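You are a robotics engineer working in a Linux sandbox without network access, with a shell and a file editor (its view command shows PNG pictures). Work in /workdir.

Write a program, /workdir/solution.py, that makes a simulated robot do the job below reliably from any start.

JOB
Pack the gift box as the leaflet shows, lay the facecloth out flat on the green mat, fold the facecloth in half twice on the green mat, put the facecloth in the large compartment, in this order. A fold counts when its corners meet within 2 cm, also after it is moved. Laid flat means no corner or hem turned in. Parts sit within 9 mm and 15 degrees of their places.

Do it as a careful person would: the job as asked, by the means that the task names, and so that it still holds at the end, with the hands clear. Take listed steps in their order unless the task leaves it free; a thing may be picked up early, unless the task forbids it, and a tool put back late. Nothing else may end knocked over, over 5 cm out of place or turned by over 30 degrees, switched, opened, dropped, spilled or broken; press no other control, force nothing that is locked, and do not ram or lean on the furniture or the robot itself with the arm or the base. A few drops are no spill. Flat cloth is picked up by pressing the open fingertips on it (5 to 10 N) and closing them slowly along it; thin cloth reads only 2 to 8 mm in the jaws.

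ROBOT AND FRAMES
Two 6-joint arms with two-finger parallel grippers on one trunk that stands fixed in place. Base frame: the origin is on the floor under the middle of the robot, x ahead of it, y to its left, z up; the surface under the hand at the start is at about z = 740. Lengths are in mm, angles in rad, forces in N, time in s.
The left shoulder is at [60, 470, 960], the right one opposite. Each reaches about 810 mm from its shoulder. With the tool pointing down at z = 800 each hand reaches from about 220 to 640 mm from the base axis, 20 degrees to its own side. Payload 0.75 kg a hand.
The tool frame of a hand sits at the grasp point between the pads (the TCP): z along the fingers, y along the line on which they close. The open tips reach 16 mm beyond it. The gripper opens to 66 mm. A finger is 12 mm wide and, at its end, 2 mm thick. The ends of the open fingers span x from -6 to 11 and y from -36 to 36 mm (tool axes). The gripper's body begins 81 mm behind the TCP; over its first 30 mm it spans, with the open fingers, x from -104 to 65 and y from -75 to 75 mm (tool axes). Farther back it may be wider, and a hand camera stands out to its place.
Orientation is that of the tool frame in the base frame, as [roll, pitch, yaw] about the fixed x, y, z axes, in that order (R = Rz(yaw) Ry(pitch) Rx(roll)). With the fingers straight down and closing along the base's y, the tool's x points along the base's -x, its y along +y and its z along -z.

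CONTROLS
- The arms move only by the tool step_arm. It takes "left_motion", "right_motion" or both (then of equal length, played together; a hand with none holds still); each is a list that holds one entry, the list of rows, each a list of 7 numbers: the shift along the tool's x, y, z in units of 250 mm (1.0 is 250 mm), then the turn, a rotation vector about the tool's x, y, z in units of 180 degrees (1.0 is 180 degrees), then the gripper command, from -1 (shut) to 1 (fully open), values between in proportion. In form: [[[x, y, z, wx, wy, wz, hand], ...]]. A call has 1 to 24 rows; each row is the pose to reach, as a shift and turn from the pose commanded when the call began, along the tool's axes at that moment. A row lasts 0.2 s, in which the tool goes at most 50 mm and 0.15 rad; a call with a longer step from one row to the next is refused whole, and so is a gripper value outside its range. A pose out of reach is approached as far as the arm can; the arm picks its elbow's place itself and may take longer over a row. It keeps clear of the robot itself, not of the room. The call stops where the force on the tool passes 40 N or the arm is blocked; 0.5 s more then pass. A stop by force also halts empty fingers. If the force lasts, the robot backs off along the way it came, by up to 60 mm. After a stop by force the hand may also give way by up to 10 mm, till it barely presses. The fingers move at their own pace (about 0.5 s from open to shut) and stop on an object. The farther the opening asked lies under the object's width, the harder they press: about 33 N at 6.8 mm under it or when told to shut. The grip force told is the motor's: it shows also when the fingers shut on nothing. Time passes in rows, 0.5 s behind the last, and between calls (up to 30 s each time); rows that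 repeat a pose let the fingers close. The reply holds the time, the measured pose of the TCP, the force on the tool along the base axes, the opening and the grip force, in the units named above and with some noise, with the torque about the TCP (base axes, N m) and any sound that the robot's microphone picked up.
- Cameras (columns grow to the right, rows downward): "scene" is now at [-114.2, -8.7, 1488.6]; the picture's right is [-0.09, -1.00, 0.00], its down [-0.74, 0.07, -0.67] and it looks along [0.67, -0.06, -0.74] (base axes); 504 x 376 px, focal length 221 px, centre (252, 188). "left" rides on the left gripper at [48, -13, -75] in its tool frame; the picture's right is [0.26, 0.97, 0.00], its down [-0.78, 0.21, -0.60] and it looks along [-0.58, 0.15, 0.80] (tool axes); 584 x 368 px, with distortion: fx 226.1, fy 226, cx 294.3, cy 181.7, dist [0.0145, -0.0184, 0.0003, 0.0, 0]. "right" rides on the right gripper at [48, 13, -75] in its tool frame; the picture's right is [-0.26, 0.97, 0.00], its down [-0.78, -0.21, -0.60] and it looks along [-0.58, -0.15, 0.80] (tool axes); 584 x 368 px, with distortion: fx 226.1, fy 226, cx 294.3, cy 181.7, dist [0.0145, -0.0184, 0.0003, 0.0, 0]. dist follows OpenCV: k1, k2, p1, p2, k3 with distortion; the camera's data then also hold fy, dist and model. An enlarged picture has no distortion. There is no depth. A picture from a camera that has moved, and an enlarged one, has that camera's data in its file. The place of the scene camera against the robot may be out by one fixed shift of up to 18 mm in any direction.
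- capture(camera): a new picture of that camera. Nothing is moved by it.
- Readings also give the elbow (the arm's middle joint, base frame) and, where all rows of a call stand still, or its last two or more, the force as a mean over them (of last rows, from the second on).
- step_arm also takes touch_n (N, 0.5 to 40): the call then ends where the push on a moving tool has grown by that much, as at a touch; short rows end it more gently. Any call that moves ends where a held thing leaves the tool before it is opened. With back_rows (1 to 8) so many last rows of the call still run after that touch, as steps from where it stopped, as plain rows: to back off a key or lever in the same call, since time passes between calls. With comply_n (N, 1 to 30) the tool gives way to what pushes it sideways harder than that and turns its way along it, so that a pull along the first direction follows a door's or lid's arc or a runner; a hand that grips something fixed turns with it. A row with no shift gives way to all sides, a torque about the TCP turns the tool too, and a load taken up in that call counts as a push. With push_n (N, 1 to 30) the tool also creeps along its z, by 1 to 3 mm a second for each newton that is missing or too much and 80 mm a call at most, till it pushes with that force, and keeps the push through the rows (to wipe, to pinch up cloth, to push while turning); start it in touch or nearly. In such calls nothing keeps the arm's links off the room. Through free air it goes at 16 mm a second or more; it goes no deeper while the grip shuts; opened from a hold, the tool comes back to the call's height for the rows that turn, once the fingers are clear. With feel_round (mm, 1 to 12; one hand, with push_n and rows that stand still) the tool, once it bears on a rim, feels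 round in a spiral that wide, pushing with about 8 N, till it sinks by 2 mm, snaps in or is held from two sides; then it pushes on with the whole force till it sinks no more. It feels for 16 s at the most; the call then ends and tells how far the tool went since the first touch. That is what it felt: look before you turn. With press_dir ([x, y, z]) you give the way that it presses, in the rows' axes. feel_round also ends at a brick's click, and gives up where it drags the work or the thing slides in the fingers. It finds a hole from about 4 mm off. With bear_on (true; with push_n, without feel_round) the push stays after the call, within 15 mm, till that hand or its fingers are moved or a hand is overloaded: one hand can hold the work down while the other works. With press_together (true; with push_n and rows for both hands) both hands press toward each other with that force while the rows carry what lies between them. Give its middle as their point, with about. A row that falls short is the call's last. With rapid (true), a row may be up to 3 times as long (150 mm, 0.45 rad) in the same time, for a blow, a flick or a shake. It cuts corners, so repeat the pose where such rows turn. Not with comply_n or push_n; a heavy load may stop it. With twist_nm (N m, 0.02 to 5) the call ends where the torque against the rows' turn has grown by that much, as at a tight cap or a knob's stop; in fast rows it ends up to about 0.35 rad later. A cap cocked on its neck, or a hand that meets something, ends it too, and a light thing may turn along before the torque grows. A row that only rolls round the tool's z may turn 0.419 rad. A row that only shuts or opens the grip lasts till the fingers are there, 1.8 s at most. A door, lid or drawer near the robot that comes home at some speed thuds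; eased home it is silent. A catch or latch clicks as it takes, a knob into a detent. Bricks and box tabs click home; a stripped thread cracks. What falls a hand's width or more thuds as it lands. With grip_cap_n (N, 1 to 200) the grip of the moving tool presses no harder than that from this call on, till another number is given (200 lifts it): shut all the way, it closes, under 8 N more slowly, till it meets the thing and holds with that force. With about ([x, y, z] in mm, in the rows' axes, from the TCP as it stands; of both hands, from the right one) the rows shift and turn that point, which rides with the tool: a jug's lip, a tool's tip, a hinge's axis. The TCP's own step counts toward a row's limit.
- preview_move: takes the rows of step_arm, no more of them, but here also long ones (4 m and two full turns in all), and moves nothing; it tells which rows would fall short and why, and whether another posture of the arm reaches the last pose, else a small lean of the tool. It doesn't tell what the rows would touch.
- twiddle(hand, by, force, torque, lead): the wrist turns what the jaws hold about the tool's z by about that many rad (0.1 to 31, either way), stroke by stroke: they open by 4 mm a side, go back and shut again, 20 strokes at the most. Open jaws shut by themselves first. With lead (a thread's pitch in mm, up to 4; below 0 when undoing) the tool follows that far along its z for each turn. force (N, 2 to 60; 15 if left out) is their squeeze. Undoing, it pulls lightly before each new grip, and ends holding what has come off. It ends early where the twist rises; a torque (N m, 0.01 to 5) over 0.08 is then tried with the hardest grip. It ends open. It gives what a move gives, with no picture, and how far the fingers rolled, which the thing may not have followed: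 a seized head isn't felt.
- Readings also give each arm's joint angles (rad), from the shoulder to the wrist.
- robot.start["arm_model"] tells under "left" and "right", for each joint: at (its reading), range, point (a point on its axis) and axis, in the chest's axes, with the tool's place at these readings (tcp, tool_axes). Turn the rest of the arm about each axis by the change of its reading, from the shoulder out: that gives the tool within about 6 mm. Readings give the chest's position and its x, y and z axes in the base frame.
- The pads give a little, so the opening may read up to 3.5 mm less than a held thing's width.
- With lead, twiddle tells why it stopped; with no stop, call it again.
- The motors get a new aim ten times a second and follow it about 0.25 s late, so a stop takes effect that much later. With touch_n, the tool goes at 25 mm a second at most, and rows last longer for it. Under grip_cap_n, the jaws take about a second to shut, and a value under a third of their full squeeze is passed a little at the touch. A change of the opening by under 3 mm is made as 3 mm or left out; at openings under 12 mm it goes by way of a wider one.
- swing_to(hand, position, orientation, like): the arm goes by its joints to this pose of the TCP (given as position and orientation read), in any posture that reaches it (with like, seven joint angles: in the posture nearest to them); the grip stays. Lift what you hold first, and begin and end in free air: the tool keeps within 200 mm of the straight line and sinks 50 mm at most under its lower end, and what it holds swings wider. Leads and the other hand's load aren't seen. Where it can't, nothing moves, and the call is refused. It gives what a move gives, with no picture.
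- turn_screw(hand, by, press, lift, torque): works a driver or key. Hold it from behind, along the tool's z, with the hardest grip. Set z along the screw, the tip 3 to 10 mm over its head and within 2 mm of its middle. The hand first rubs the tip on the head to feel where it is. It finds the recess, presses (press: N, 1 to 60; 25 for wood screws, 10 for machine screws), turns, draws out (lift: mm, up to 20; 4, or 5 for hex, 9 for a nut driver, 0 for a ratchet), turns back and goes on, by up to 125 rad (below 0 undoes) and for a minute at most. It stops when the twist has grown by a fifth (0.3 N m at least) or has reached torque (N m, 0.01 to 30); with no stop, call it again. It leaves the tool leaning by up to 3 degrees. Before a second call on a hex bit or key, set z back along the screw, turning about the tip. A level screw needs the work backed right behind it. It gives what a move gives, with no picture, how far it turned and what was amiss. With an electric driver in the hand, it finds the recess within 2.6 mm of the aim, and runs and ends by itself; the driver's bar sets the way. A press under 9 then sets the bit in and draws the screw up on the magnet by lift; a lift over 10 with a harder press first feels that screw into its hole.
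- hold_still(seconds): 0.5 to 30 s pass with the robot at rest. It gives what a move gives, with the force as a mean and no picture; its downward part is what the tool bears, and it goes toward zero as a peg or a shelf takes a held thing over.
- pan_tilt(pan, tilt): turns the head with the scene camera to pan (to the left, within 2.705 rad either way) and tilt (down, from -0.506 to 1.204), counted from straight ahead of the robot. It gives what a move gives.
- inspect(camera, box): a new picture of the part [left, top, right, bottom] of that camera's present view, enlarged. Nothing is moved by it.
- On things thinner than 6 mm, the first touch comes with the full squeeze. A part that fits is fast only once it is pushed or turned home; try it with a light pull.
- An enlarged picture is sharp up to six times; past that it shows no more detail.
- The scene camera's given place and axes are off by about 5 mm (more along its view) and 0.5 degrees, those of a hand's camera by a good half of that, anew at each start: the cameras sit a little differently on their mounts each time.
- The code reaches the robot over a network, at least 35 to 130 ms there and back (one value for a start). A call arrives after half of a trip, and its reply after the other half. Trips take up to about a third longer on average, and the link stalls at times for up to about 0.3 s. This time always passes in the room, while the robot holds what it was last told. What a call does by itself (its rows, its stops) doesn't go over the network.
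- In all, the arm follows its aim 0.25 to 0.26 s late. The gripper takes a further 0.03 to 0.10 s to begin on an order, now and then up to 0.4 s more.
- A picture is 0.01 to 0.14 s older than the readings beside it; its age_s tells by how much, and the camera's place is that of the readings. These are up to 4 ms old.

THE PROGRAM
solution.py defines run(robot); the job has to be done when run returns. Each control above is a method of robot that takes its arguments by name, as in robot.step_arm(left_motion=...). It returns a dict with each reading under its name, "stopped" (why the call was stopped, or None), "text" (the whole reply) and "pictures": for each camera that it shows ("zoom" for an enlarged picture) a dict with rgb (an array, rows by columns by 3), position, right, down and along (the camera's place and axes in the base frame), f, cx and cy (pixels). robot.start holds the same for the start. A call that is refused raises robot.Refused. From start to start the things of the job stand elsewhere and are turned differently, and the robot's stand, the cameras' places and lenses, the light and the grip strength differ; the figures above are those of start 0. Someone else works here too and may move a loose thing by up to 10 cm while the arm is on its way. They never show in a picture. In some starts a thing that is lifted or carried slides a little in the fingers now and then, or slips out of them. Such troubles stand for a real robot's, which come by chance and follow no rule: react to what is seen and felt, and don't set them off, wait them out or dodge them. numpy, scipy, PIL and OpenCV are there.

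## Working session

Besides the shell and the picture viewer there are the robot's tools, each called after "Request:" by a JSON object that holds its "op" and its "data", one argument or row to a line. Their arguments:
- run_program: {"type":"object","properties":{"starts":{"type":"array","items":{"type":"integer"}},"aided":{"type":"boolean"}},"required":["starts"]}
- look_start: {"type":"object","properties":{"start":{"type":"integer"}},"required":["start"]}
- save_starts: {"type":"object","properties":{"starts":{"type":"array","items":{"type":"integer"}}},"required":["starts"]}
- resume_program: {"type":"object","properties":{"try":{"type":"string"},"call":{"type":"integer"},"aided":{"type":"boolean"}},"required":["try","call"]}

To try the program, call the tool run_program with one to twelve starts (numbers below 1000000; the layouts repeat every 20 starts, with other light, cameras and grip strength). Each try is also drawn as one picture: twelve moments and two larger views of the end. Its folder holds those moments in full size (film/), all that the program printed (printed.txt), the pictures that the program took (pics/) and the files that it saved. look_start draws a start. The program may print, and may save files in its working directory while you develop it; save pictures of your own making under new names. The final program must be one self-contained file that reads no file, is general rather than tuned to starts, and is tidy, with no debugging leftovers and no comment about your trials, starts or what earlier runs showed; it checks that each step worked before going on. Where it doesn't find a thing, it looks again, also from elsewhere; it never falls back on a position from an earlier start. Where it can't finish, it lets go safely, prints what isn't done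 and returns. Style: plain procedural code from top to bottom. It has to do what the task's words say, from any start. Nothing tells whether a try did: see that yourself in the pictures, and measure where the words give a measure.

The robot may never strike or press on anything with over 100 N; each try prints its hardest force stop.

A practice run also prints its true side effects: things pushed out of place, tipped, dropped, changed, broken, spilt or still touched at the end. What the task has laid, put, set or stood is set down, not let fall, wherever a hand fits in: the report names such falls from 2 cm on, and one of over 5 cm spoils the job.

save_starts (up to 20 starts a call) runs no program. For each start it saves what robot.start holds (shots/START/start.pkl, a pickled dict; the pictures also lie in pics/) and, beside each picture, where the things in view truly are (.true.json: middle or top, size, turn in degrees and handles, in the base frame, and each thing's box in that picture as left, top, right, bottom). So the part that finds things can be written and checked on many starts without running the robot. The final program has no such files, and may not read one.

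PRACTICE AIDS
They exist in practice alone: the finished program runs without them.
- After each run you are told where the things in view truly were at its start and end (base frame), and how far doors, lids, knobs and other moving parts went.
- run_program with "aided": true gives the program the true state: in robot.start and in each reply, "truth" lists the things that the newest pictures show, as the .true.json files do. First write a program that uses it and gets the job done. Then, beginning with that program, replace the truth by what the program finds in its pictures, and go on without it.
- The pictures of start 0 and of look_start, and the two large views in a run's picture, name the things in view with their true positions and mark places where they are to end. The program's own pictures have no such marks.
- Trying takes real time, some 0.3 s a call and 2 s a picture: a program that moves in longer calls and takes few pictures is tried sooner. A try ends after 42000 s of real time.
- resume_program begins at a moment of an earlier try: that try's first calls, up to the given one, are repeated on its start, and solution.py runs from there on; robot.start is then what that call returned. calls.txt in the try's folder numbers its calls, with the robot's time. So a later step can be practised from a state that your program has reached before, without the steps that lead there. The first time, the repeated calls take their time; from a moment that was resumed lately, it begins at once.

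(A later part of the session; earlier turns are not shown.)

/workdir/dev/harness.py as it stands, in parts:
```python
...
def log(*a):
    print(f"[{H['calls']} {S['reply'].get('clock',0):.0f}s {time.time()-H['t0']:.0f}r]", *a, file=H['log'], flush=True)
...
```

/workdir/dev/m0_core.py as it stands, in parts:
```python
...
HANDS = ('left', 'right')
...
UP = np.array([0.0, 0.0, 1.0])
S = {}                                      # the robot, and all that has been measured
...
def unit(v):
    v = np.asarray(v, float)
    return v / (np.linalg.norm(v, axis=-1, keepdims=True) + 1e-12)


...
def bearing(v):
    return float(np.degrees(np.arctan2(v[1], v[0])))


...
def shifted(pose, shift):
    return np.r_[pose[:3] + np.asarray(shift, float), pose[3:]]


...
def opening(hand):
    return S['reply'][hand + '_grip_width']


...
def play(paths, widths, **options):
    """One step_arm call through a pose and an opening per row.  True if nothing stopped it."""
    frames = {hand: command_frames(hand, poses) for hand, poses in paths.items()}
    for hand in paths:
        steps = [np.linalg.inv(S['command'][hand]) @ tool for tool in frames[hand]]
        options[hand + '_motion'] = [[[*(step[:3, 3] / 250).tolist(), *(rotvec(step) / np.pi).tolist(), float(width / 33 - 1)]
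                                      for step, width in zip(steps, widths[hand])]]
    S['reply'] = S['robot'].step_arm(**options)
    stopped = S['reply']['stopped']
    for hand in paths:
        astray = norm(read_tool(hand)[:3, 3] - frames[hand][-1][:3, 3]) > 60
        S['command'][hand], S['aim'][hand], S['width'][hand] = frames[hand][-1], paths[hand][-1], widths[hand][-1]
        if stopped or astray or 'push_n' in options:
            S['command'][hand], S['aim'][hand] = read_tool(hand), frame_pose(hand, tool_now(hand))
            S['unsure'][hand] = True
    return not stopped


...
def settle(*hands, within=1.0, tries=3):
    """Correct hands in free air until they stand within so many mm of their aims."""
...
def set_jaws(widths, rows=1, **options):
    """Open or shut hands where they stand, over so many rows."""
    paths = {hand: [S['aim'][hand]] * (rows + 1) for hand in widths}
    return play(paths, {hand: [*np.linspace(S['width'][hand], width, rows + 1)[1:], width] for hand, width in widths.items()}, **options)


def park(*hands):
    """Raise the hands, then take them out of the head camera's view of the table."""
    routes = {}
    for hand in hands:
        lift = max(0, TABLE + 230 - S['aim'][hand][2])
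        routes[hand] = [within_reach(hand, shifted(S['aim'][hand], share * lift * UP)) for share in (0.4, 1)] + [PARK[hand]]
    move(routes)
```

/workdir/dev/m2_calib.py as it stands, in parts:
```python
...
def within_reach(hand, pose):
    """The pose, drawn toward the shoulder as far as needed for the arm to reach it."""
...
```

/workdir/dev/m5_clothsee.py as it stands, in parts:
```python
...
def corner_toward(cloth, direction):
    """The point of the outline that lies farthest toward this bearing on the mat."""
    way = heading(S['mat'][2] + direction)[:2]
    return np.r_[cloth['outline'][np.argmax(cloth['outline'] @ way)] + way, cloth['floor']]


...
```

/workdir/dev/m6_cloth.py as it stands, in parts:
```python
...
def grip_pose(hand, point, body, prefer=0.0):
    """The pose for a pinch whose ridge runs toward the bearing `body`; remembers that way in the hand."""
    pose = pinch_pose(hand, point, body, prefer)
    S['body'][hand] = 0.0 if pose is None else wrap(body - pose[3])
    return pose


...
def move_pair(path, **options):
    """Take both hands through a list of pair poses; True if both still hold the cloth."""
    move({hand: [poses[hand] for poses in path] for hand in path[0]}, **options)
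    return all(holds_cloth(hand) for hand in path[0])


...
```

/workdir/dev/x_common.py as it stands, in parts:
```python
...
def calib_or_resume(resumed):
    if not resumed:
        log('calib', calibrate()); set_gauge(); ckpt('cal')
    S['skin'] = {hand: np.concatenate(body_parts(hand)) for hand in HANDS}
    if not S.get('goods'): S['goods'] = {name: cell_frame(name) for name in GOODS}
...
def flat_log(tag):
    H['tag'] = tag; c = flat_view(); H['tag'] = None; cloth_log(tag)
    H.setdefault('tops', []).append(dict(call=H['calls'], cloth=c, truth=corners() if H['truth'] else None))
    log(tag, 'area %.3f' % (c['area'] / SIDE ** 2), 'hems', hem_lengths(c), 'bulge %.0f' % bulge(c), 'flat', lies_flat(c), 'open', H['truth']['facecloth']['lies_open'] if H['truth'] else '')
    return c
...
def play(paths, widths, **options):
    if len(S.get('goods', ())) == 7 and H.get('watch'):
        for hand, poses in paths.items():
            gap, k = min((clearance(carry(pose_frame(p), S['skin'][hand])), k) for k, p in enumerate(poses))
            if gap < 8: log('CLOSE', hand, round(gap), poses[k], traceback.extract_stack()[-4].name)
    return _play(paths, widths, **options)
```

```bash
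cd /workdir; cat dev/harness.py dev/x_common.py dev/x11.py dev/x12.py dev/x8.py dev/sheet.py dev/b.sh; cat dev/m4_goods.py
```

```text
# ======== dev harness
import pickle, time, os, traceback
np.set_printoptions(precision=1, suppress=True, linewidth=220)
H = dict(calls=0, views=[], truth=None, t0=time.time(), log=open('log.txt', 'w'))
def log(*a):
    print(f"[{H['calls']} {S['reply'].get('clock',0):.0f}s {time.time()-H['t0']:.0f}r]", *a, file=H['log'], flush=True)
class Rec:
    def __init__(s, r): s.r = r; s.start = r.start; s.Refused = r.Refused; s.see(r.start)
    def see(s, x):
        if x.get('truth'):
            H['truth'] = H['truth'] or {}
            for t in x['truth']: H['truth'][t['name'] + ('' if 'centre' in t else '_top')] = t
    def __getattr__(s, n):
        def f(**k):
            H['calls'] += 1
            x = getattr(s.r, n)(**k); s.see(x)
            if x.get('stopped'): log('STOP', n, x['stopped'])
            for line in x.get('text', '').split('\n'):
                if 'sound' in line or 'short' in line: log('TEXT', line[:200])
            return x
        return f
_make_view = make_view
def make_view(name, picture):
    v = _make_view(name, picture)
    H['views'].append(dict(call=H['calls'], view=dict(v), truth=truth_all(), tools={h: tool_now(h) for h in HANDS}, widths={h: opening(h) for h in HANDS}, tag=H.get('tag'),
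                           mat=S.get('mat'), box=S.get('box')))
    return v
def gauge():
    if 'gauge' in S: return S['gauge']
    return np.eye(4)
def set_gauge():
    T = H['truth']
    if not T: return
    a, b = np.array(T['green mat']['centre']), np.array(T['gift box']['centre'])
    R = rot_z(np.radians(bearing(S['mat'][:2] - S['box'][:2]) - bearing(a - b)))
    S['gauge'] = frame(R, np.r_[(S['mat'][:2] + S['box'][:2]) / 2 - (R @ (a + b) / 2)[:2], 0])
    log('gauge', S['gauge'][:3, 3], np.degrees(rotvec(R)), 'dist err', norm(S['mat'][:2] - S['box'][:2]) - norm((a - b)[:2]))
def truth_all():
    out = {}
    for n, t in (H['truth'] or {}).items():
        t = dict(t)
        for k in ('centre', 'own_corners', 'corners'):
            if k in t: t[k] = carry(gauge(), t[k])
        if 'yaw' in t: t['yaw'] += np.degrees(rotvec(gauge())[2])
        out[n] = t
    return out
def corners(): return truth_all()['facecloth']['own_corners']
def cloth_log(tag=''):
    if not H['truth']: return
    c = corners(); log('cloth', tag, np.round(c).astype(int).tolist(), 'sides', np.round([norm(c[i] - c[i - 1]) for i in (1, 2, 3, 0)]).astype(int).tolist(), H['truth']['facecloth']['lies_open'])
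def show(tag, h):
    log(tag, h, 'aim', S['aim'][h], 'err', tool_now(h)[:3, 3] - S['aim'][h][:3], 'F', S['reply'][h + '_ft_force'], 'w', opening(h), S['reply'][h + '_finger_force'])
def ckpt(name):
    S['reply'] = S['robot'].hold_still(seconds=0.5)
    pickle.dump(({k: v for k, v in S.items() if k not in ('robot', 'overview')}, H['calls'], H['truth']), open(f'ck_{name}.pkl', 'wb')); log('CKPT', name, H['calls'])
def begin(robot):
    """fresh start, or the checkpoint whose readings equal robot.start"""
    robot = Rec(robot)
    if robot.start.get('clock', 0) == 0:
        start_robot(robot); return None
    import glob
    for f in sorted(glob.glob('/workdir/runs/*/ck_*.pkl'), reverse=True):
        s, calls, truth = pickle.load(open(f, 'rb'))
        r = s['reply']
        if abs(r['clock'] - robot.start['clock']) < 0.3 and all(norm(np.subtract(r[h + '_position'], robot.start[h + '_position'])) < 0.5 for h in HANDS):
            S.update(s); S['robot'] = robot; S['reply'] = robot.start; H['calls'] = calls; H['truth'] = {**(truth or {}), **(H['truth'] or {})} or None; log('resumed', f); return f
    raise Exception('no checkpoint')
def run(robot):
    try:
        experiment(begin(robot))
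    except Exception:
        log(traceback.format_exc()); print(traceback.format_exc().split('\n')[-2][:200])
    pickle.dump(dict(views=H['views'], tops=H.get('tops'), S={k: v for k, v in S.items() if k not in ('robot', 'overview')}), open('data.pkl', 'wb'))
    log('end')

def snapmat(tag):
    H['tag'] = tag; v = look_at(mat_corners(), 70); cloth_log(tag); H['tag'] = None; return v
def calib_or_resume(resumed):
    if not resumed:
        log('calib', calibrate()); set_gauge(); ckpt('cal')
    S['skin'] = {hand: np.concatenate(body_parts(hand)) for hand in HANDS}
    if not S.get('goods'): S['goods'] = {name: cell_frame(name) for name in GOODS}
_survey = survey_cloth
def survey_cloth(hand='left'):
    H['tag'] = 'sv'; c = _survey(hand); H['tag'] = None
    H.setdefault('tops', []).append(dict(call=H['calls'], cloth=c, truth=corners() if H['truth'] else None))
    log('survey area %.2f' % (c['area'] / SIDE ** 2), [(np.round(k['tip'][:2]).astype(int).tolist(), round(float(k['doubt']), 1), round(k['height'])) for k in c['corners'][:5]])
    return c
def grip_log(tag):
    c = corners()
    log(tag, {h: (opening(h), S['reply'][h + '_finger_force'], np.round(np.linalg.norm(c - tips_now(h), axis=1)).astype(int).tolist()) for h in HANDS if S['width'][h] < 5})
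def flat_log(tag):
    H['tag'] = tag; c = flat_view(); H['tag'] = None; cloth_log(tag)
    H.setdefault('tops', []).append(dict(call=H['calls'], cloth=c, truth=corners() if H['truth'] else None))
    log(tag, 'area %.3f' % (c['area'] / SIDE ** 2), 'hems', hem_lengths(c), 'bulge %.0f' % bulge(c), 'flat', lies_flat(c), 'open', H['truth']['facecloth']['lies_open'] if H['truth'] else '')
    return c
def true_frame(t): return frame(rot_z(np.radians(t['yaw'])) @ rot_y(np.radians(t['tilt'])), t['centre'])
def true_good(name): return true_frame(truth_all()[name])
def tagged(tag, f, *a):
    H['tag'] = tag; v = f(*a); H['tag'] = None; return v
def gap_text(name, want):
    if not H['truth']: return ''
    t = true_good(name); d = seen_from('box', t[:3, 3]) - seen_from('box', want[:3, 3])
    yaw = 0 if is_can(name) else wrap(bearing(t[:3, 1]) - bearing(want[:3, 1]), 180)
    return 'd %s y%.0f t%.0f' % (d, yaw, np.degrees(np.arccos(np.clip(t[:3, 2] @ want[:3, 2], -1, 1))))
_play = play
def play(paths, widths, **options):
    if len(S.get('goods', ())) == 7 and H.get('watch'):
        for hand, poses in paths.items():
            gap, k = min((clearance(carry(pose_frame(p), S['skin'][hand])), k) for k, p in enumerate(poses))
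            if gap < 8: log('CLOSE', hand, round(gap), poses[k], traceback.extract_stack()[-4].name)
    return _play(paths, widths, **options)
def experiment(resumed):
    calib_or_resume(resumed)
    H['watch'] = True; H['limit'] = S['reply']['clock'] + 330
    c = flatten_cloth(); print(lies_flat(c), H['truth']['facecloth']['lies_open']); ckpt('fine')
def experiment(resumed):
    calib_or_resume(resumed)
    H['watch'] = True
    VAR = [(42, 0, 120), (0, 0, 120), (25, 0, 120), (35, 20, 120)]
    k = int(S['mat'][0] + S['mat'][1]) % 4
    open_out(0); put_down(); cloth = flat_log('laid'); out = []
    for n in range(5):
        H['variant'] = VAR[(k + n) % 4]
        if not near_hem_is_free(cloth): open_out(0)
        elif pinch_near_hem(cloth): grip_log('near'); lay_square()
        put_down(); cloth = flat_log('laid'); out.append((H['variant'][:2], H['truth']['facecloth']['lies_open']))
        if lies_flat(cloth): ckpt('fine%d' % n)
        if S['reply']['clock'] > 480: break
    print(out)
def spread():
    c = corners(); return '3d %.0f xy %.0f' % tuple(max(norm((a - b)[:k]) for a in c for b in c) for k in (3, 2))
def hem_view(cloth):
    H['tag'] = 'hem'; q = square_corners(cloth); look_at([q[0], q[1], q[0] + (40, 0, 0), q[1] + (40, 0, 0)], 15); H['tag'] = None
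def back_end(resumed):
    cloth = flat_log('before')
    if 'fine' in resumed:
        log('fold', first_fold(cloth), tips_now('right'), tips_now('left')); let_go(*HANDS); park(*HANDS); cloth = flat_log('fold1'); hem_view(cloth); ckpt('fold1')
    if 'fold2' not in resumed:
        ok = second_fold(cloth); park('left'); cloth = flat_log('fold2'); log('fold2', ok, spread())
        if not ok: return
        survey_cloth(); park('left')
        c = corner_toward(cloth, -135); go('right', camera_pose('right', c + (-60, -130, 90), c + (30, 30, 10), 60), 66); H['tag'] = 'side'; look_at([c + (50, 50, 10)], 75, 'right'); H['tag'] = None; park('right')
        ckpt('fold2')
    ok = stow_cloth(cloth); park('right'); H['tag'] = 'stowed'; look_at_box(); cloth_log('stowed'); log('stow', ok, spread())
experiment = back_end
# usage: sheet.py runs(comma) tagregex width cols [starts]  -> v/a.png ; pictures from data.pkl
import sys,glob,pickle,re,numpy as np
from PIL import Image, ImageDraw
import os
if os.path.exists('/workdir/v/a.png'): os.remove('/workdir/v/a.png')
run,rx,w,cols=sys.argv[1],sys.argv[2],int(sys.argv[3]),int(sys.argv[4])
dirs=[d for r in run.split(',') for d in sorted(glob.glob(f'/workdir/runs/{r}_start*'),key=lambda d:int(re.findall(r'start(\d+)',d)[0]))]
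if len(sys.argv)>5: dirs=[d for d in dirs if re.findall(r'start(\d+)',d)[0] in sys.argv[5].split(',')]
rows=[]
for d in dirs:
    try: D=pickle.load(open(d+'/data.pkl','rb'))
    except Exception: continue
    ims=[]
    for v in D['views']:
        if v['tag'] and re.fullmatch(rx,v['tag']):
            i=Image.fromarray(v['view']['rgb']); s=min(w/i.width,w*0.8/i.height); i=i.resize((int(i.width*s),int(i.height*s)),Image.LANCZOS)
            ImageDraw.Draw(i).text((3,3),f"{d.split('start')[1]} {v['tag']} c{v['call']}",fill=(255,0,255)); ims.append(i)
    if ims: rows.append(ims)
if cols<0: flat=[i for r in rows for i in r]; cols=-cols; rows=[flat]
rows=[r[k:k+cols] for r in rows for k in range(0,len(r),cols)]
if not rows: rows=[[Image.new('RGB',(50,20))]]
hs=[max(i.height for i in r) for r in rows]
W=Image.new('RGB',(w*cols,sum(hs))); y=0
for r,h in zip(rows,hs):
    for k,i in enumerate(r): W.paste(i,(k*w,y))
    y+=h
W.save('/workdir/v/a.png'); print(W.size)
#!/bin/bash
# build dev solution: modules + harness + experiment file
cd /workdir; cat dev/m[0-9]_*.py dev/harness.py "$@" > solution.py; python3 -m py_compile solution.py && date


# ---------------------------------------------------------------- packing the goods

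PAD = 8.0                                   # the middle of a grip lies this far beyond the TCP
CARTON_GRIP = 12.0                          # N
RIM = BOX_TOP - BOX_FLOOR


def finger_skin(width):
    """Points on the backs of both fingers, in the tool frame."""
    knots = vec(*[(z, *xs, thick) for z, xs, thick in FINGER[::-1]])
    points = []
    for z in np.linspace(knots[0, 0], TIP, 15):
        low, high, thick = (np.interp(z, knots[:, 0], knots[:, k]) for k in (1, 2, 3))
        points += [(x, side * (width / 2 + y), z) for x in (low, (low + high) / 2, high) for y in (thick / 2, thick) for side in (-1, 1)]
    return np.array(points)


def clearance(points, without=None):
    """How near these points come to the box's walls and cells, and to every good but one."""
    local = seen_from('box', points) - (0, 0, TABLE)
    inside = -distance_to_block(local - (-67.5, 0, 0), vec(97, BOX_WIDE - WALL, 500))
    gaps = [np.maximum(distance_to_block(local, vec(BOX_LONG, BOX_WIDE, BOX_TOP - TABLE)), inside)]
    gaps += [distance_to_good(name, place, points) for name, place in S['goods'].items() if name != without]
    return min(gap.min() for gap in gaps)


def grip_frame(name, side, lean, depth):
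    """The tool's frame in a good's frame: closing across this side (0 or 1), leaning, so deep under the top."""
    turn = rot_z(np.pi / 2 * (1 - side)) @ rot_y(-np.radians(lean)) @ DOWN
    return frame(turn, (GOODS[name]['size'][2] / 2 - depth) * UP - PAD * turn[:, 2])


def grip_cost(name, tool, width, lift):
    """What speaks against the right hand's coming down by `lift` to this tool frame, with its fingers so far apart."""
    pose = frame_pose('right', tool)
    if not all(reachable('right', shifted(pose, z * UP)) for z in (-3, lift)):
        return np.inf
    skins = carry(tool, finger_skin(width)), carry(tool, S['skin']['right'])
    fingers, body = (min(clearance(points, name), points[:, 2].min() - TABLE) for points in skins)
    if fingers < 0.5 or body < 3:
        return np.inf
    q = joints_for('right', pose)
    return 8 * max(0, 7 - fingers) + 2 * max(0, 18 - body) + 5 * abs(q[5]) + 8 * abs(q[3]) + 60 * max(0, 0.75 - q[2])


def hides_foot(name, goal, grip):
    """Whether the gripper's body would hide the foot of a good above this goal from the head camera."""
    foot = carry(goal, (0, 0, -GOODS[name]['size'][2] / 2))
    sight = foot + np.arange(60, 300, 10)[:, None] * unit(S['whole']['scene']['frame'][:3, 3] - foot)
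    return distance_to_block(carry(np.linalg.inv(goal @ grip), sight) - (-20, 0, -96), vec(85, 60, 15)).min() < 12


def turned(place, degrees):
    return place @ frame(rot_z(np.radians(degrees)), (0, 0, 0))


def travel_height(load=60.0):
    """The height at which the hand passes over everything, with this much hanging under it."""
    return max([good_corners(name, place)[:, 2].max() for name, place in S['goods'].items()] + [BOX_TOP]) + 25 + load


def rise(pose, height):
    """Waypoints straight up from the pose to this height, as far as the right arm's reach allows."""
    return [within_reach('right', shifted(pose, share * max(0, height - pose[2]) * UP)) for share in (0.33, 0.67, 1)]


def over_goal(goal, grip, height, back=0.0):
    """The hand pose that holds a good so high over the goal, and so far short of it."""
    return shifted(frame_pose('right', goal @ grip), height * UP - back * heading(S['box'][2]))


def carry_route(name, grip, start, goal):
    """The hand's way with a good from its place, over the other goods, to a spot short of the goal."""
    height = travel_height(GOODS[name]['size'][2] / 2 + grip[2, 3])
    last = within_reach('right', over_goal(goal, grip, RIM + 30, 75 * (seen_from('box', goal[:3, 3])[0] > 0)))
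    return rise(frame_pose('right', start @ grip), height) + rise(last, height)[-1:] + [last]


def route_is_reachable(route):
    poses = [a + share * (b - a) for a, b in zip(route, route[1:]) for share in np.linspace(0, 1, 9)]
    return all(joints_for('right', pose) is not None and reachable('right', within_reach('right', pose)) for pose in poses)


def plan_grip(name, goals):
    """The best way to take a good from where it is to one of the goals: (grip, start, goal, width), or None."""
    plans = []
    place = squared(name, S['goods'][name]) if is_can(name) else S['goods'][name]
    starts = [turned(place, angle) for angle in range(0, 360, 15 if is_can(name) else 180)]
    for side, lean, depth in itertools.product((1,) if is_can(name) else (0, 1), range(-72, 73, 6), (26, 20, 15)):
        grip, width = grip_frame(name, side, lean, depth), GOODS[name]['size'][side]
        if distance_to_good(name, np.eye(4), carry(grip, S['skin']['right'])).min() < 6:
            continue
        picks = [(grip_cost(name, start @ grip, min(66, width + 16), 45), k) for k, start in enumerate(starts) if abs((start @ grip)[2, 1]) < 0.25]
        pick_cost, i = min(picks, default=(np.inf, 0))
        if pick_cost < np.inf:
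            put_cost, j = min((grip_cost(name, goal @ grip, width + 5, RIM + 14) + 30 * hides_foot(name, goal, grip), k) for k, goal in enumerate(goals))
            plans.append((pick_cost + put_cost + abs(lean) / 3 + 1.5 * (26 - depth) + width / 3, grip, starts[i], goals[j], width))
    for cost, *plan in sorted(plans, key=lambda plan: plan[0]):
        if cost < np.inf and route_is_reachable(carry_route(name, *plan[:3])):
            return plan
    return None


def cell_goals(name):
    return [cell_frame(name, 90 + angle) for angle in range(0, 360, 15 if is_can(name) else 180)]


def spare_goals(name):
    """Places in the large compartment where a good can be stood to be gripped anew."""
    return [flat_frame(*in_box(-60, y, BOX_FLOOR + GOODS[name]['size'][2] / 2), yaw) for y in (-45, 0, 45) for yaw in range(0, 360, 30)]


def holds_good(width):
    return abs(opening('right') - width + 1) < 4 and S['reply']['right_finger_force'] > 4


def pick_up(name, grip, start, width):
    """Hover over a good, see that it is still there, and grip it; returns its place, or None."""
    hover = within_reach('right', over_goal(start, grip, 50))
    go('right', rise(hover, travel_height())[-1:] + [hover], 66, step=40, turn=7.5, rest=1)
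    view = look('right')
    start = fit_resting(name, start, [view, *S['overview']])[0]
    score = edge_score(name, start[None], [view], [screens(view, name)], 1.5)[0]
    log('hover', name, round(score, 2), gap_text(name, start))
    if score < 0.3:
        del S['goods'][name]
        return None
    go('right', within_reach('right', over_goal(start, grip, 42)), min(66, width + 16))
    settle('right', within=1.5, tries=2)
    if not go('right', over_goal(start, grip, 0), step=12, rest=1) or tool_now('right')[2, 3] > S['aim']['right'][2] + 8:
        return None
    for _ in range(4):
        play({'right': [S['aim']['right']] * 5}, {'right': [0] * 5}, grip_cap_n=200 if is_can(name) else CARTON_GRIP)
        if S['reply']['right_finger_force'] > 7:
            break
    log('gripped', opening('right'), S['reply']['right_finger_force'])
    return start if holds_good(width) else None


def grip_seen(name, grip):
    """Measure how the good lies in the hand, with the hand's camera and the head's; None if it is not seen there."""
    place = tool_now('right') @ np.linalg.inv(grip)
    views = [look('right'), look_at(good_corners(name, place), 50)]
    views[1]['hand'] = [carry(tool_now('right'), part) for part in (*finger_points(opening('right')), *body_parts())]
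    for doubt in (2, 6, 14):
        fitted, score = fit_good(name, place, views, np.r_[doubt, 1.5, doubt, np.radians([1, doubt, 1])], tool_now('right')[:3, :3])
        log('  seen', doubt, round(score, 2), fitted[:3, 3] - place[:3, 3], 'err', gap_text(name, fitted))
        if score > 0.36:
            S['goods'][name] = fitted
            return np.linalg.inv(fitted) @ tool_now('right')
    return None


def set_down(name, grip, goal, width):
    """Line the held good up over the goal and lower it to the box's floor; True once it stands there."""
    for _ in range(3):
        for height in (RIM + 12, RIM + 5):
            before, grip = grip, grip_seen(name, grip)
            if grip is None or not holds_good(width):
                return False
            go('right', within_reach('right', over_goal(goal, grip, height)), step=15)
            settle('right', within=1, tries=2)
        go('right', over_goal(goal, grip, RIM - 12), step=6, rest=1)
        if tool_now('right')[2, 3] < S['aim']['right'][2] + 5:
            go('right', over_goal(goal, grip, -1.5), step=8, rest=1)
            seen = grip_seen(name, grip)
            gap = (tool_now('right') @ np.linalg.inv(grip if seen is None else seen))[:3, 3] - goal[:3, 3]
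            log('  down', gap, tool_now('right')[:3, 3] - S['aim']['right'][:3])
            if norm(gap[:2]) < 8 and gap[2] < 6:
                return True
        go('right', within_reach('right', over_goal(goal, grip, RIM + 15)), step=10)
    return False


def let_good_go(width):
    """Open just enough to come free, and rise."""
    set_jaws({'right': min(66, width + 6)}, grip_cap_n=200)
    go('right', rise(S['aim']['right'], S['aim']['right'][2] + 60), step=15)


def lower_again(name, grip, place):
    """Take a good that is still in the hand back to a place, and lower it until it stands."""
    height = travel_height(GOODS[name]['size'][2] / 2 + grip[2, 3])
    go('right', rise(S['aim']['right'], height) + rise(over_goal(place, grip, 0), height)[::-1])
    go('right', over_goal(place, grip, -2), step=8, touch_n=10)
    S['goods'][name] = place


def move_good(name):
    """One try at taking a good to its cell, or else to a spot from where it can be; True if it then stands in its cell."""
    plan = plan_grip(name, cell_goals(name)) or plan_grip(name, spare_goals(name))
    if plan is None:
        raise RuntimeError(f'no way was found to grip the {name}')
    grip, start, goal, width = plan
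    start = pick_up(name, grip, start, width)
    if start is not None:
        route, box = carry_route(name, grip, start, goal), place_frame(S['box'])
        if go('right', route[0], step=15):
            go('right', route[1:], rest=1)
        if holds_good(width) and follow('box', look_at_box()):
            goal = place_frame(S['box']) @ np.linalg.inv(box) @ goal
            if grip_cost(name, goal @ grip, width + 5, RIM + 5) < np.inf and set_down(name, grip, goal, width):
                S['goods'][name] = goal
                let_good_go(width)
                view = look('right')
                park('right')
                return stands_in_cell(name, [view, look_at_box()])
        if holds_good(width):
            lower_again(name, grip, start)
    let_good_go(width + 10)
    return False


def pack_goods():
    """Put the goods into their cells in the leaflet's order, looking at all of them afresh before each try."""
    S['goods'], S['packed'] = {}, []
    for name in GOODS:
        for attempt in range(7):
            if survey_goods(name, attempt in (1, 3, 5)):
                near_cell = norm((S['goods'][name] - cell_frame(name))[:3, 3]) < 15
                if near_cell and stands_in_cell(name, S['overview'][:1]) or move_good(name):
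                    S['packed'].append(name)
                    break
        else:
            raise RuntimeError(f'the {name} is not in its cell')
```

```bash
cd /workdir; for d in runs/029_start* runs/030_start*; do echo $d; grep -hE "pinch|weak| mid| now|took|first|apex|near \{|STOP" $d/log.txt | cut -c1-170 | sed 's/step_arm //' | head -14; done | head -120
```

```text
runs/029_start2
[50 87s 88r] pinch 3 [(3.0, 26.7, 11.7, 1.5)]
[51 88s 93r] first {'left': (3.0, 26.9, [148, 151, 191, 24])}
[65 111s 172r] took {'left': (2.9, 27.1, [233, 354, 217, 24]), 'right': (2.7, 27.1, [124, 30, 144, 321])}
[87 144s 300r] pinch 3 [(3.8, 27.0, 12.7, 5.5)]
[88 145s 306r] apex {'left': (3.7, 26.7, [35, 243, 18, 182]), 'right': (2.7, 26.8, [201, 27, 235, 342])}
[113 195s 424r] STOP stopped in row 3 (left hand): the held thing left the tool; the commanded pose is now the measured one
[114 199s 431r] pinch 3 [(4.6, 16.6, 0.7, 4.3), (4.0, 27.1, 7.4, 4.5)]
[115 200s 438r] near {'left': (4.0, 26.4, [264, 242, 16, 245]), 'right': (4.6, 16.2, [168, 21, 246, 351])}
[147 269s 622r] weak [(8.3, 3.0)]
[148 270s 626r]  mid [(8.3, 3.0)]
[149 272s 630r]  now [(8.3, 4.0)]
[149 272s 630r] weak [(8.3, 4.0)]
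[150 272s 640r] STOP stopped in row 2 (left hand): the held thing left the tool; the commanded pose is now the measured one
[150 274s 640r]  mid [(3.4, 0.1)]
runs/029_start3
[50 91s 106r] weak [(4.9, 8.9)]
[51 93s 114r]  mid [(5.3, 7.9)]
[52 94s 118r]  now [(4.0, 32.8)]
[52 94s 118r] pinch 3 [(4.0, 32.8, 5.9, 3.8)]
[53 95s 123r] first {'left': (3.9, 33.1, [158, 157, 198, 19])}
[74 126s 221r] took {'left': (3.9, 33.0, [245, 370, 242, 17]), 'right': (2.4, 33.4, [178, 39, 216, 334])}
[95 158s 351r] pinch 3 [(3.2, 33.2, 11.5, 5.9)]
[96 160s 357r] apex {'left': (3.0, 32.8, [37, 233, 12, 141]), 'right': (2.4, 33.2, [187, 37, 215, 320])}
[128 224s 522r] pinch 3 [(4.0, 5.2, 6.3, 3.8)]
[129 226s 529r] first {'left': (2.4, 33.1, [200, 28, 251, 379])}
[130 226s 539r] STOP stopped in row 10 (left hand): the held thing left the tool; the commanded pose is now the measured one
[150 271s 613r] pinch 3 [(0.0, 25.5, 1.5, -2.7), (0.0, 26.0, 3.4, -2.9)]
[154 278s 628r] pinch 6 [(0.0, 25.0, 3.2, -3.1), (0.0, 23.0, 6.4, -2.9)]
[158 284s 642r] pinch 9 [(0.0, 25.6, 13.4, -3.0), (0.0, 25.6, 16.7, 3.7)]
runs/029_start4
[51 83s 80r] pinch 3 [(4.3, 21.4, 10.4, 5.1)]
[52 84s 86r] first {'left': (4.1, 20.9, [151, 153, 189, 26])}
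[73 117s 226r] took {'left': (3.6, 20.5, [249, 368, 240, 27]), 'right': (2.8, 21.3, [130, 35, 102, 320])}
[94 149s 350r] pinch 3 [(4.1, 20.1, 6.9, 5.3)]
[95 150s 356r] apex {'left': (4.1, 21.3, [44, 241, 17, 144]), 'right': (2.7, 20.7, [190, 31, 228, 335])}
[128 211s 500r] pinch 3 [(0.0, 2.9, 10.2, 4.4)]
[129 211s 504r] STOP stopped in row 3 (left hand): the held thing left the tool; the commanded pose is now the measured one
[132 218s 518r] pinch 6 [(2.2, 20.9, 2.7, 6.0)]
[133 219s 523r] first {'left': (2.2, 20.9, [232, 383, 260, 21])}
[134 219s 530r] STOP stopped in row 8 (left hand): the held thing left the tool; the commanded pose is now the measured one
[145 244s 560r] pinch 3 [(4.1, 20.4, 0.1, 6.3), (7.1, 17.6, 16.8, 3.4)]
[146 246s 571r] near {'left': (4.1, 21.3, [205, 254, 21, 192]), 'right': (4.1, 21.1, [151, 23, 261, 344])}
[177 298s 711r] pinch 3 [(6.6, 14.1, 33.6, 2.9)]
[178 300s 718r] first {'left': (3.1, 6.7, [371, 252, 28, 263])}
runs/029_start6
[51 82s 83r] pinch 3 [(3.5, 33.0, 13.7, 5.4)]
[52 83s 89r] first {'left': (3.5, 32.7, [147, 154, 188, 18])}
[65 108s 162r] took {'left': (3.2, 33.2, [251, 372, 239, 18]), 'right': (2.4, 32.9, [147, 25, 175, 332])}
[85 137s 280r] pinch 3 [(7.3, 22.3, 17.1, 4.2)]
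[86 138s 288r] apex {'left': (3.8, 33.0, [47, 255, 12, 239]), 'right': (2.4, 32.7, [209, 22, 248, 372])}
[111 186s 399r] STOP stopped in row 2 (left hand): the held thing left the tool; the commanded pose is now the measured one
[112 194s 434r] weak [(6.8, 10.8)]
[113 195s 439r]  mid [(6.2, 20.6)]
[114 196s 444r]  now [(4.1, 33.6)]
[114 196s 444r] pinch 3 [(4.3, 11.6, 1.2, 4.6), (4.1, 33.6, 12.2, 4.5)]
[115 197s 449r] near {'left': (4.1, 33.1, [353, 243, 19, 246]), 'right': (4.3, 11.2, [240, 27, 243, 349])}
[148 257s 608r] pinch 3 [(1.6, 2.9, 8.8, 5.2)]
[149 257s 613r] STOP stopped in row 3 (left hand): the held thing left the tool; the commanded pose is now the measured one
[149 259s 613r] first {'left': (0.8, 0.1, [266, 41, 248, 371])}
runs/030_start12
[49 82s 90r] pinch 3 [(8.4, 16.3, 8.4, 3.8)]
[50 83s 98r] first {'left': (8.1, 14.9, [150, 149, 183, 19])}
[71 113s 238r] took {'left': (7.0, 12.7, [255, 362, 223, 21]), 'right': (2.3, 28.9, [159, 30, 131, 323])}
[91 147s 423r] pinch 3 [(4.1, 5.3, 14.6, 5.9)]
[92 147s 432r] STOP stopped in row 3 (left hand): the held thing left the tool; the commanded pose is now the measured one
[95 158s 497r] weak [(6.4, 13.0)]
[96 159s 505r]  mid [(6.4, 13.1)]
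[97 165s 552r]  now [(6.4, 13.5)]
[97 165s 552r] weak [(6.4, 13.5)]
[98 167s 567r]  mid [(6.1, 12.3)]
[99 168s 576r]  now [(6.1, 12.4)]
[99 168s 576r] weak [(6.1, 12.4)]
[100 170s 589r]  mid [(5.5, 7.3)]
[101 171s 600r]  now [(4.6, 29.1)]
runs/030_start15
[50 81s 91r] STOP stopped in row 2 (left hand): the held thing left the tool; the commanded pose is now the measured one
[51 84s 99r] pinch 3 [(4.8, 33.2, 2.6, 5.2)]
[52 85s 105r] first {'left': (4.8, 32.8, [153, 149, 191, 13])}
runs/030_start18
[50 90s 112r] weak [(6.5, 6.3)]
[51 91s 117r]  mid [(3.6, 16.8)]
[52 92s 122r]  now [(3.4, 16.1)]
[52 92s 122r] pinch 3 [(3.4, 16.1, 7.9, 6.2)]
[53 94s 130r] first {'left': (2.5, 25.4, [181, 166, 193, 39])}
[74 131s 290r] took {'left': (2.2, 25.5, [275, 338, 176, 61]), 'right': (3.2, 4.5, [141, 27, 195, 262])}
[96 168s 474r] pinch 3 [(3.8, 7.7, 16.2, 4.0)]
[97 170s 481r] apex {'left': (2.9, 5.3, [21, 232, 74, 231]), 'right': (3.1, 4.2, [233, 22, 223, 363])}
[98 170s 492r] STOP stopped in row 6 (left hand): the held thing left the tool; the commanded pose is now the measured one
runs/030_start8
```

```bash
cd /workdir; cat dev/t28.py dev/lay.py | head -80; cat dev/off.py dev/gd.py
```

```text
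from gd import *
from lay import layout
load('/workdir/runs/028_start5')
S['errors']={h:np.zeros(17) for h in HANDS}; S['skin']={h:np.concatenate(body_parts(h)) for h in HANDS}
def pair(f):
    try: P=f()
    except RuntimeError as e: return '  X'
    return '/'.join('%d'%norm(p[4:]) for p in P.values())+':%d'%min(clearance(carry(pose_frame(p),S['skin'][h])) for h,p in P.items())
for n in (0,2,3,5,7,12,16,18):
    L=layout(n); m,b=L['green mat'],L['gift box']; S['mat']=vec(*m['centre'][:2],m['yaw']+90); S['box']=vec(*b['centre'][:2],b['yaw']+90)
    S['goods']={k:cell_frame(k) for k in GOODS}; S['body']={'right':0,'left':0}
    print('%2d'%n,*[pair(lambda:sheet_poses(x,z,245,l)) for x,z,l in((120,285,0),(135,285,0),(62,217,0),(-39,126,-20),(-120,35,-50),(-136,15,-50),(-136,15,-35))])
import json,numpy as np,cv2
COL={'squid can':(200,120,160),'meat loaf can':(0,220,240),'bean can':(90,110,250),'soap pack':(60,180,40),'candle pack':(220,90,30),'coffee pack':(30,50,100),'biscuit pack':(0,140,255),'gift box':(30,30,170),'gift goods board':(90,110,140)}
def layout(n):
    t=json.load(open(f'/workdir/shots/{n}/pics/000_scene.true.json')); t=t if isinstance(t,list) else t['things']
    return {x['name']:x for x in t if 'centre' in x}
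if __name__=='__main__':
    W=np.full((4*290,5*330,3),235,np.uint8); s=0.5
    for n in range(20):
        L=layout(n); ox,oy=(n%5)*330,(n//5)*290
        P=lambda p:(int(ox+(-p[1]-10)*s),int(oy+(740-p[0])*s))
        for name in ['gift goods board','gift box']+list(COL)[:7]:
            t=L[name]; c=np.array(t['centre'][:2]); a=np.radians(t['yaw']); sx,sy=t['size'][:2]
            if t['tilt']>45: sx=t['size'][2]
            if 'can' in name.split(): cv2.circle(W,P(c),13,COL[name],-1)
            else:
                R=np.array([[np.cos(a),-np.sin(a)],[np.sin(a),np.cos(a)]])
                q=np.array([P(c+R@(i*sx/2,j*sy/2)) for i,j in((1,1),(1,-1),(-1,-1),(-1,1))])
                cv2.fillConvexPoly(W,q,COL[name]) if 'gift' not in name else cv2.polylines(W,[q],True,COL[name],1)
        cv2.putText(W,str(n),(ox+5,oy+20),0,0.6,(0,0,0),2)
    cv2.imwrite('/workdir/v/a.png',W)
# offline helpers
import sys,pickle,glob,types
sys.path.insert(0,'/workdir/dev')
def load_src(*mods):
    g={}
    for f in sorted(glob.glob('/workdir/dev/m[0-9]_*.py')):
        if not mods or f.split('/')[-1][1] in mods: exec(compile(open(f).read(),f,'exec'),g)
    g['np'].set_printoptions(precision=1,suppress=True,linewidth=200)
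    return g
import sys,pickle,time,glob; sys.path.insert(0,'/workdir/dev')
from off import load_src
g=load_src(); globals().update(g)
def true_frame(t): return frame(rot_z(np.radians(t['yaw']))@rot_y(np.radians(t['tilt'])),t['centre'])
def load(d):
    D=pickle.load(open(d+'/data.pkl','rb')); S.clear(); S.update(D['S']); return D['views']
def truths(v): return {n:true_frame(v['truth'][n]) for n in GOODS}
def err(name,p,t):
    yaw=0 if is_can(name) else np.degrees(np.arccos(min(1,abs(p[:3,1]@t[:3,1]))))
    return '%s y%.0f t%.0f'%(p[:3,3]-t[:3,3],yaw,np.degrees(np.arccos(np.clip(p[:3,2]@t[:3,2],-1,1))))
def draw(view,goods,k=2):
    im=cv2.resize(view['rgb'][...,::-1],None,fx=k,fy=k,interpolation=cv2.INTER_CUBIC)
    for n,p in goods.items():
        p=p.copy(); eye=view['frame'][:3,3]; a=np.cross(p[:3,2],eye-p[:3,3])
        if is_can(n): p[:3,1]=unit(a); p[:3,0]=np.cross(p[:3,1],p[:3,2])
        pts,_,f,s=good_edges(n,norm(a)); gz=carry(np.linalg.inv(p),eye)-pts
        for q in project(view,carry(p,pts[np.maximum((gz*f).sum(1),(gz*s).sum(1))>0])): cv2.circle(im,tuple(((q+0.5)*k-0.5).round().astype(int).tolist()),1,(255,0,255),-1)
    return im
def heads(runs):
    for d in [d for r in runs.split(',') for d in sorted(glob.glob('/workdir/runs/%s_*'%r))]:
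        V=load(d); vs=[v for v in V if v['tag'] in('head','g') and v['view']['name']=='scene']
        v=vs[0] if vs[0]['tag']=='head' else vs[2]
        S['box']=v['box']; yield d.split('/')[-1],v,{k:x for k,x in v['view'].items() if not(isinstance(k,tuple) or k in GOODS)}
```

```bash
cd /workdir; cat > dev/x13.py <<'EOF'
def rd(): return [(opening(h), S['reply'][h + '_finger_force']) for h in HANDS]
def experiment(resumed):
    calib_or_resume(resumed)
    out = []
    for n in range(18):
        if n % 3 == 0: park(*HANDS); cloth = flat_log('f')
        var = n % 6
        right, left = (corner_toward(cloth, d) for d in (-135, 135))
        along = unit(left - right); inward = (24 + 14 * (n // 6)) * np.cross(along, UP)
        poses = {'right': grip_pose('right', right + inward + 20 * along, bearing(along)), 'left': grip_pose('left', left + inward - 20 * along, bearing(-along))}
        def raised(by): return {hand: within_reach(hand, shifted(pose, by * UP)) for hand, pose in poses.items()}
        move_pair([raised(100), raised(35)] if n % 3 == 0 else [raised(35)], widths={h: 40 for h in HANDS}, step=40, turn=7.5, grip_cap_n=200)
        settle(*poses, within=2, tries=1)
        move_pair([raised(10), raised(-3)], step=12)
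        cap = [200, 18, 30, 200, 30, 60][var]
        widths = [33, 26, 19, 12, 0] if var in (0, 4) else [0] * 4
        seq = []
        for k in range(3):
            play({h: [p] * len(widths) for h, p in raised(-3).items()}, {h: widths for h in HANDS}, grip_cap_n=cap)
            seq.append(rd()); widths = [0] * 2
        move_pair([raised(30)], step=12); seq.append(rd())
        move_pair([raised(30)], step=12, grip_cap_n=20); seq.append(rd())
        log('var', var, cap, seq)
        move_pair([raised(2)], step=12); set_jaws({h: 40 for h in HANDS}, 3, grip_cap_n=200); move_pair([raised(35)], step=20)
EOF
dev/b.sh dev/x_common.py dev/x13.py
```

```text
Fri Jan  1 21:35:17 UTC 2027
```

Request:
{"op": "resume_program", "data": {
  "try": "017_start17",
  "call": 146,
  "aided": true
}}

```text
start 17: the program ran to its end; ended at 563 s after 217 calls; force stops 0; side effects: face towel is still touched; picture: runs/031_start17/film.png
truly, at the start (base frame, mm): gift box middle [501.0, -175.0, 760.0], turned -90.0 degrees; squid can middle [601.0, -353.0, 790.0], turned -120.0 degrees; meat loaf can middle [413.0, -326.0, 790.0], turned -175.0 degrees; bean can middle [501.0, -353.0, 790.0], turned -40.0 degrees; soap pack middle [544.0, -443.0, 790.0], turned -87.0 degrees; candle pack middle [401.0, -529.0, 795.0], turned 180.0 degrees; coffee pack middle [630.0, -443.0, 791.0], turned -88.0 degrees; biscuit pack middle [399.0, -448.0, 796.0], turned 136.0 degrees; facecloth middle [462.0, 153.0, 766.0], its own corners [[450.0, 223.0, 762.0], [496.0, 162.0, 746.0], [515.0, 209.0, 756.0], [335.0, 94.0, 753.0]], 23% lying open; green mat top [506.0, 135.0, 744.0], turned -90.0 degrees; large compartment top [434.0, -175.0, 743.0], turned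 -90.0 degrees; gift goods board middle [501.0, -395.0, 743.0], turned -90.0 degrees; green mat middle [506.0, 135.0, 742.0], turned -90.0 degrees
truly, at the end (base frame, mm): gift box middle [501.0, -175.0, 760.0], turned -90.0 degrees; squid can middle [601.0, -353.0, 790.0], turned -120.0 degrees; meat loaf can middle [413.0, -326.0, 790.0], turned -175.0 degrees; bean can middle [501.0, -353.0, 790.0], turned -40.0 degrees; soap pack middle [544.0, -443.0, 790.0], turned -87.0 degrees; candle pack middle [401.0, -529.0, 795.0], turned 180.0 degrees; coffee pack middle [630.0, -443.0, 791.0], turned -88.0 degrees; biscuit pack middle [399.0, -448.0, 796.0], turned 136.0 degrees; facecloth middle [445.0, 122.0, 754.0], its own corners [[499.0, -43.0, 752.0], [359.0, 13.0, 747.0], [386.0, 283.0, 751.0], [575.0, 232.0, 747.0]], 62% lying open; green mat top [506.0, 135.0, 744.0], turned -90.0 degrees; large compartment top [434.0, -175.0, 743.0], turned -90.0 degrees; green mat middle [506.0, 135.0, 742.0], turned -90.0 degrees; gift leaflet middle [819.0, -62.0, 873.0], turned -92.0 degrees; gift goods board middle [501.0, -395.0, 743.0], turned -90.0 degrees
```

```bash
cd /workdir; grep -E "var|STOP" runs/031_start17/log.txt | sed 's/step_arm //; s/; the commanded.*//; s/[(,]//g; s/)/;/g' | cut -c1-200
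```

```text
[156 267s 633r] var 0 200 [[6.8 9.5; 4.4 25.2;] [6.8 9.7; 4.4 25.5;] [6.8 9.9; 4.4 25.1;] [4.2 25.0; 4.2 25.0;] [4.2 25.5; 4.2 25.0;]]
[167 280s 706r] var 1 18 [[5.1 13.8; 4.6 19.2;] [4.6 13.8; 4.6 15.2;] [4.6 14.5; 4.6 15.4;] [4.6 14.2; 4.6 15.6;] [4.2 25.5; 4.6 15.2;]]
[177 293s 783r] var 2 30 [[7.7 10.3; 7.0 14.6;] [7.7 10.1; 6.8 14.0;] [7.7 10.3; 6.8 13.7;] [5.5 4.7; 4.6 24.9;] [4.2 22.1; 4.6 25.0;]]
[191 317s 853r] var 3 200 [[6.6 13.1; 5.7 17.5;] [6.2 11.5; 5.5 17.4;] [6.2 11.8; 5.5 17.3;] [4.4 24.6; 5.1 15.7;] [4.4 24.9; 5.1 16.1;]]
[202 336s 934r] var 4 30 [[6.6 10.4; 7.0 15.1;] [6.6 10.5; 6.8 15.0;] [6.6 10.0; 6.8 14.6;] [4.2 25.1; 6.6 13.6;] [4.2 25.6; 5.9 22.6;]]
[213 350s 991r] var 5 60 [[4.6 25.2; 6.8 12.7;] [4.6 25.1; 7.0 12.7;] [4.6 24.7; 6.8 12.7;] [4.4 24.4; 6.8 12.0;] [4.4 25.4; 6.2 21.4;]]
[223 367s 1023r] STOP stopped in row 3 left hand;: the held thing left the tool
[227 374s 1039r] var 0 200 [[19.4 0.1; 17.2 1.6;] [7.3 20.7; 4.2 24.5;] [7.3 20.9; 4.2 24.4;] [7.0 20.1; 4.2 24.3;] [7.0 20.9; 4.2 24.4;]]
[238 387s 1078r] var 1 18 [[13.6 7.8; 6.8 11.2;] [7.3 16.9; 6.2 15.2;] [7.3 16.8; 6.2 15.5;] [6.6 21.7; 5.7 14.7;] [6.6 21.1; 5.1 24.9;]]
[249 399s 1132r] var 2 30 [[4.6 24.9; 5.5 24.7;] [4.4 24.6; 5.5 24.8;] [4.4 24.9; 5.5 25.0;] [4.4 25.3; 4.4 24.4;] [4.4 25.2; 4.4 24.8;]]
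[265 424s 1211r] var 3 200 [[5.7 15.7; 7.0 21.0;] [5.7 16.0; 7.0 21.2;] [5.7 15.2; 6.6 18.9;] [4.6 25.0; 5.1 15.7;] [4.6 24.7; 5.1 16.1;]]
[272 432s 1245r] STOP stopped in row 2 right hand;: the held thing left the tool
[276 438s 1267r] var 4 30 [[25.3 0.1; 25.7 0.2;] [6.4 18.9; 6.6 4.6;] [6.4 18.7; 6.4 4.2;] [5.7 16.8; 6.2 4.0;] [5.7 17.4; 4.6 20.1;]]
[287 452s 1340r] var 5 60 [[6.4 15.2; 8.1 10.1;] [6.4 14.8; 8.1 10.4;] [6.4 14.7; 8.1 10.0;] [4.6 25.1; 7.3 8.7;] [4.6 24.4; 6.2 19.4;]]
[303 482s 1464r] var 0 200 [[9.2 24.8; 4.8 24.9;] [9.2 25.2; 4.8 25.1;] [9.2 25.1; 4.8 24.7;] [8.6 23.8; 4.6 24.7;] [8.6 24.2; 4.6 24.8;]]
[314 496s 1535r] var 1 18 [[5.5 21.6; 7.0 15.2;] [5.5 15.7; 6.8 14.7;] [5.5 15.4; 6.6 13.9;] [5.1 13.9; 5.7 14.2;] [4.4 25.0; 5.3 25.4;]]
[324 508s 1579r] var 2 30 [[8.1 17.4; 5.5 24.7;] [8.1 17.6; 5.5 25.1;] [8.1 17.9; 5.5 24.6;] [7.5 15.9; 5.1 25.3;] [5.7 16.3; 5.1 24.8;]]
[338 533s 1640r] var 3 200 [[14.7 23.0; 10.3 23.5;] [14.7 22.6; 10.3 23.2;] [14.7 23.0; 10.3 23.1;] [8.6 22.0; 9.5 21.3;] [8.6 22.4; 9.5 21.2;]]
[349 546s 1680r] var 4 30 [[8.8 23.6; 10.8 23.5;] [8.8 23.7; 10.6 23.2;] [8.6 23.5; 10.6 22.7;] [8.4 23.3; 9.2 19.4;] [8.4 23.3; 9.2 19.4;]]
[360 559s 1734r] var 5 60 [[8.8 19.7; 9.2 25.0;] [8.8 19.3; 9.2 24.3;] [8.8 19.4; 9.0 25.0;] [8.6 18.8; 8.8 22.9;] [8.6 18.4; 8.8 23.7;]]
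```

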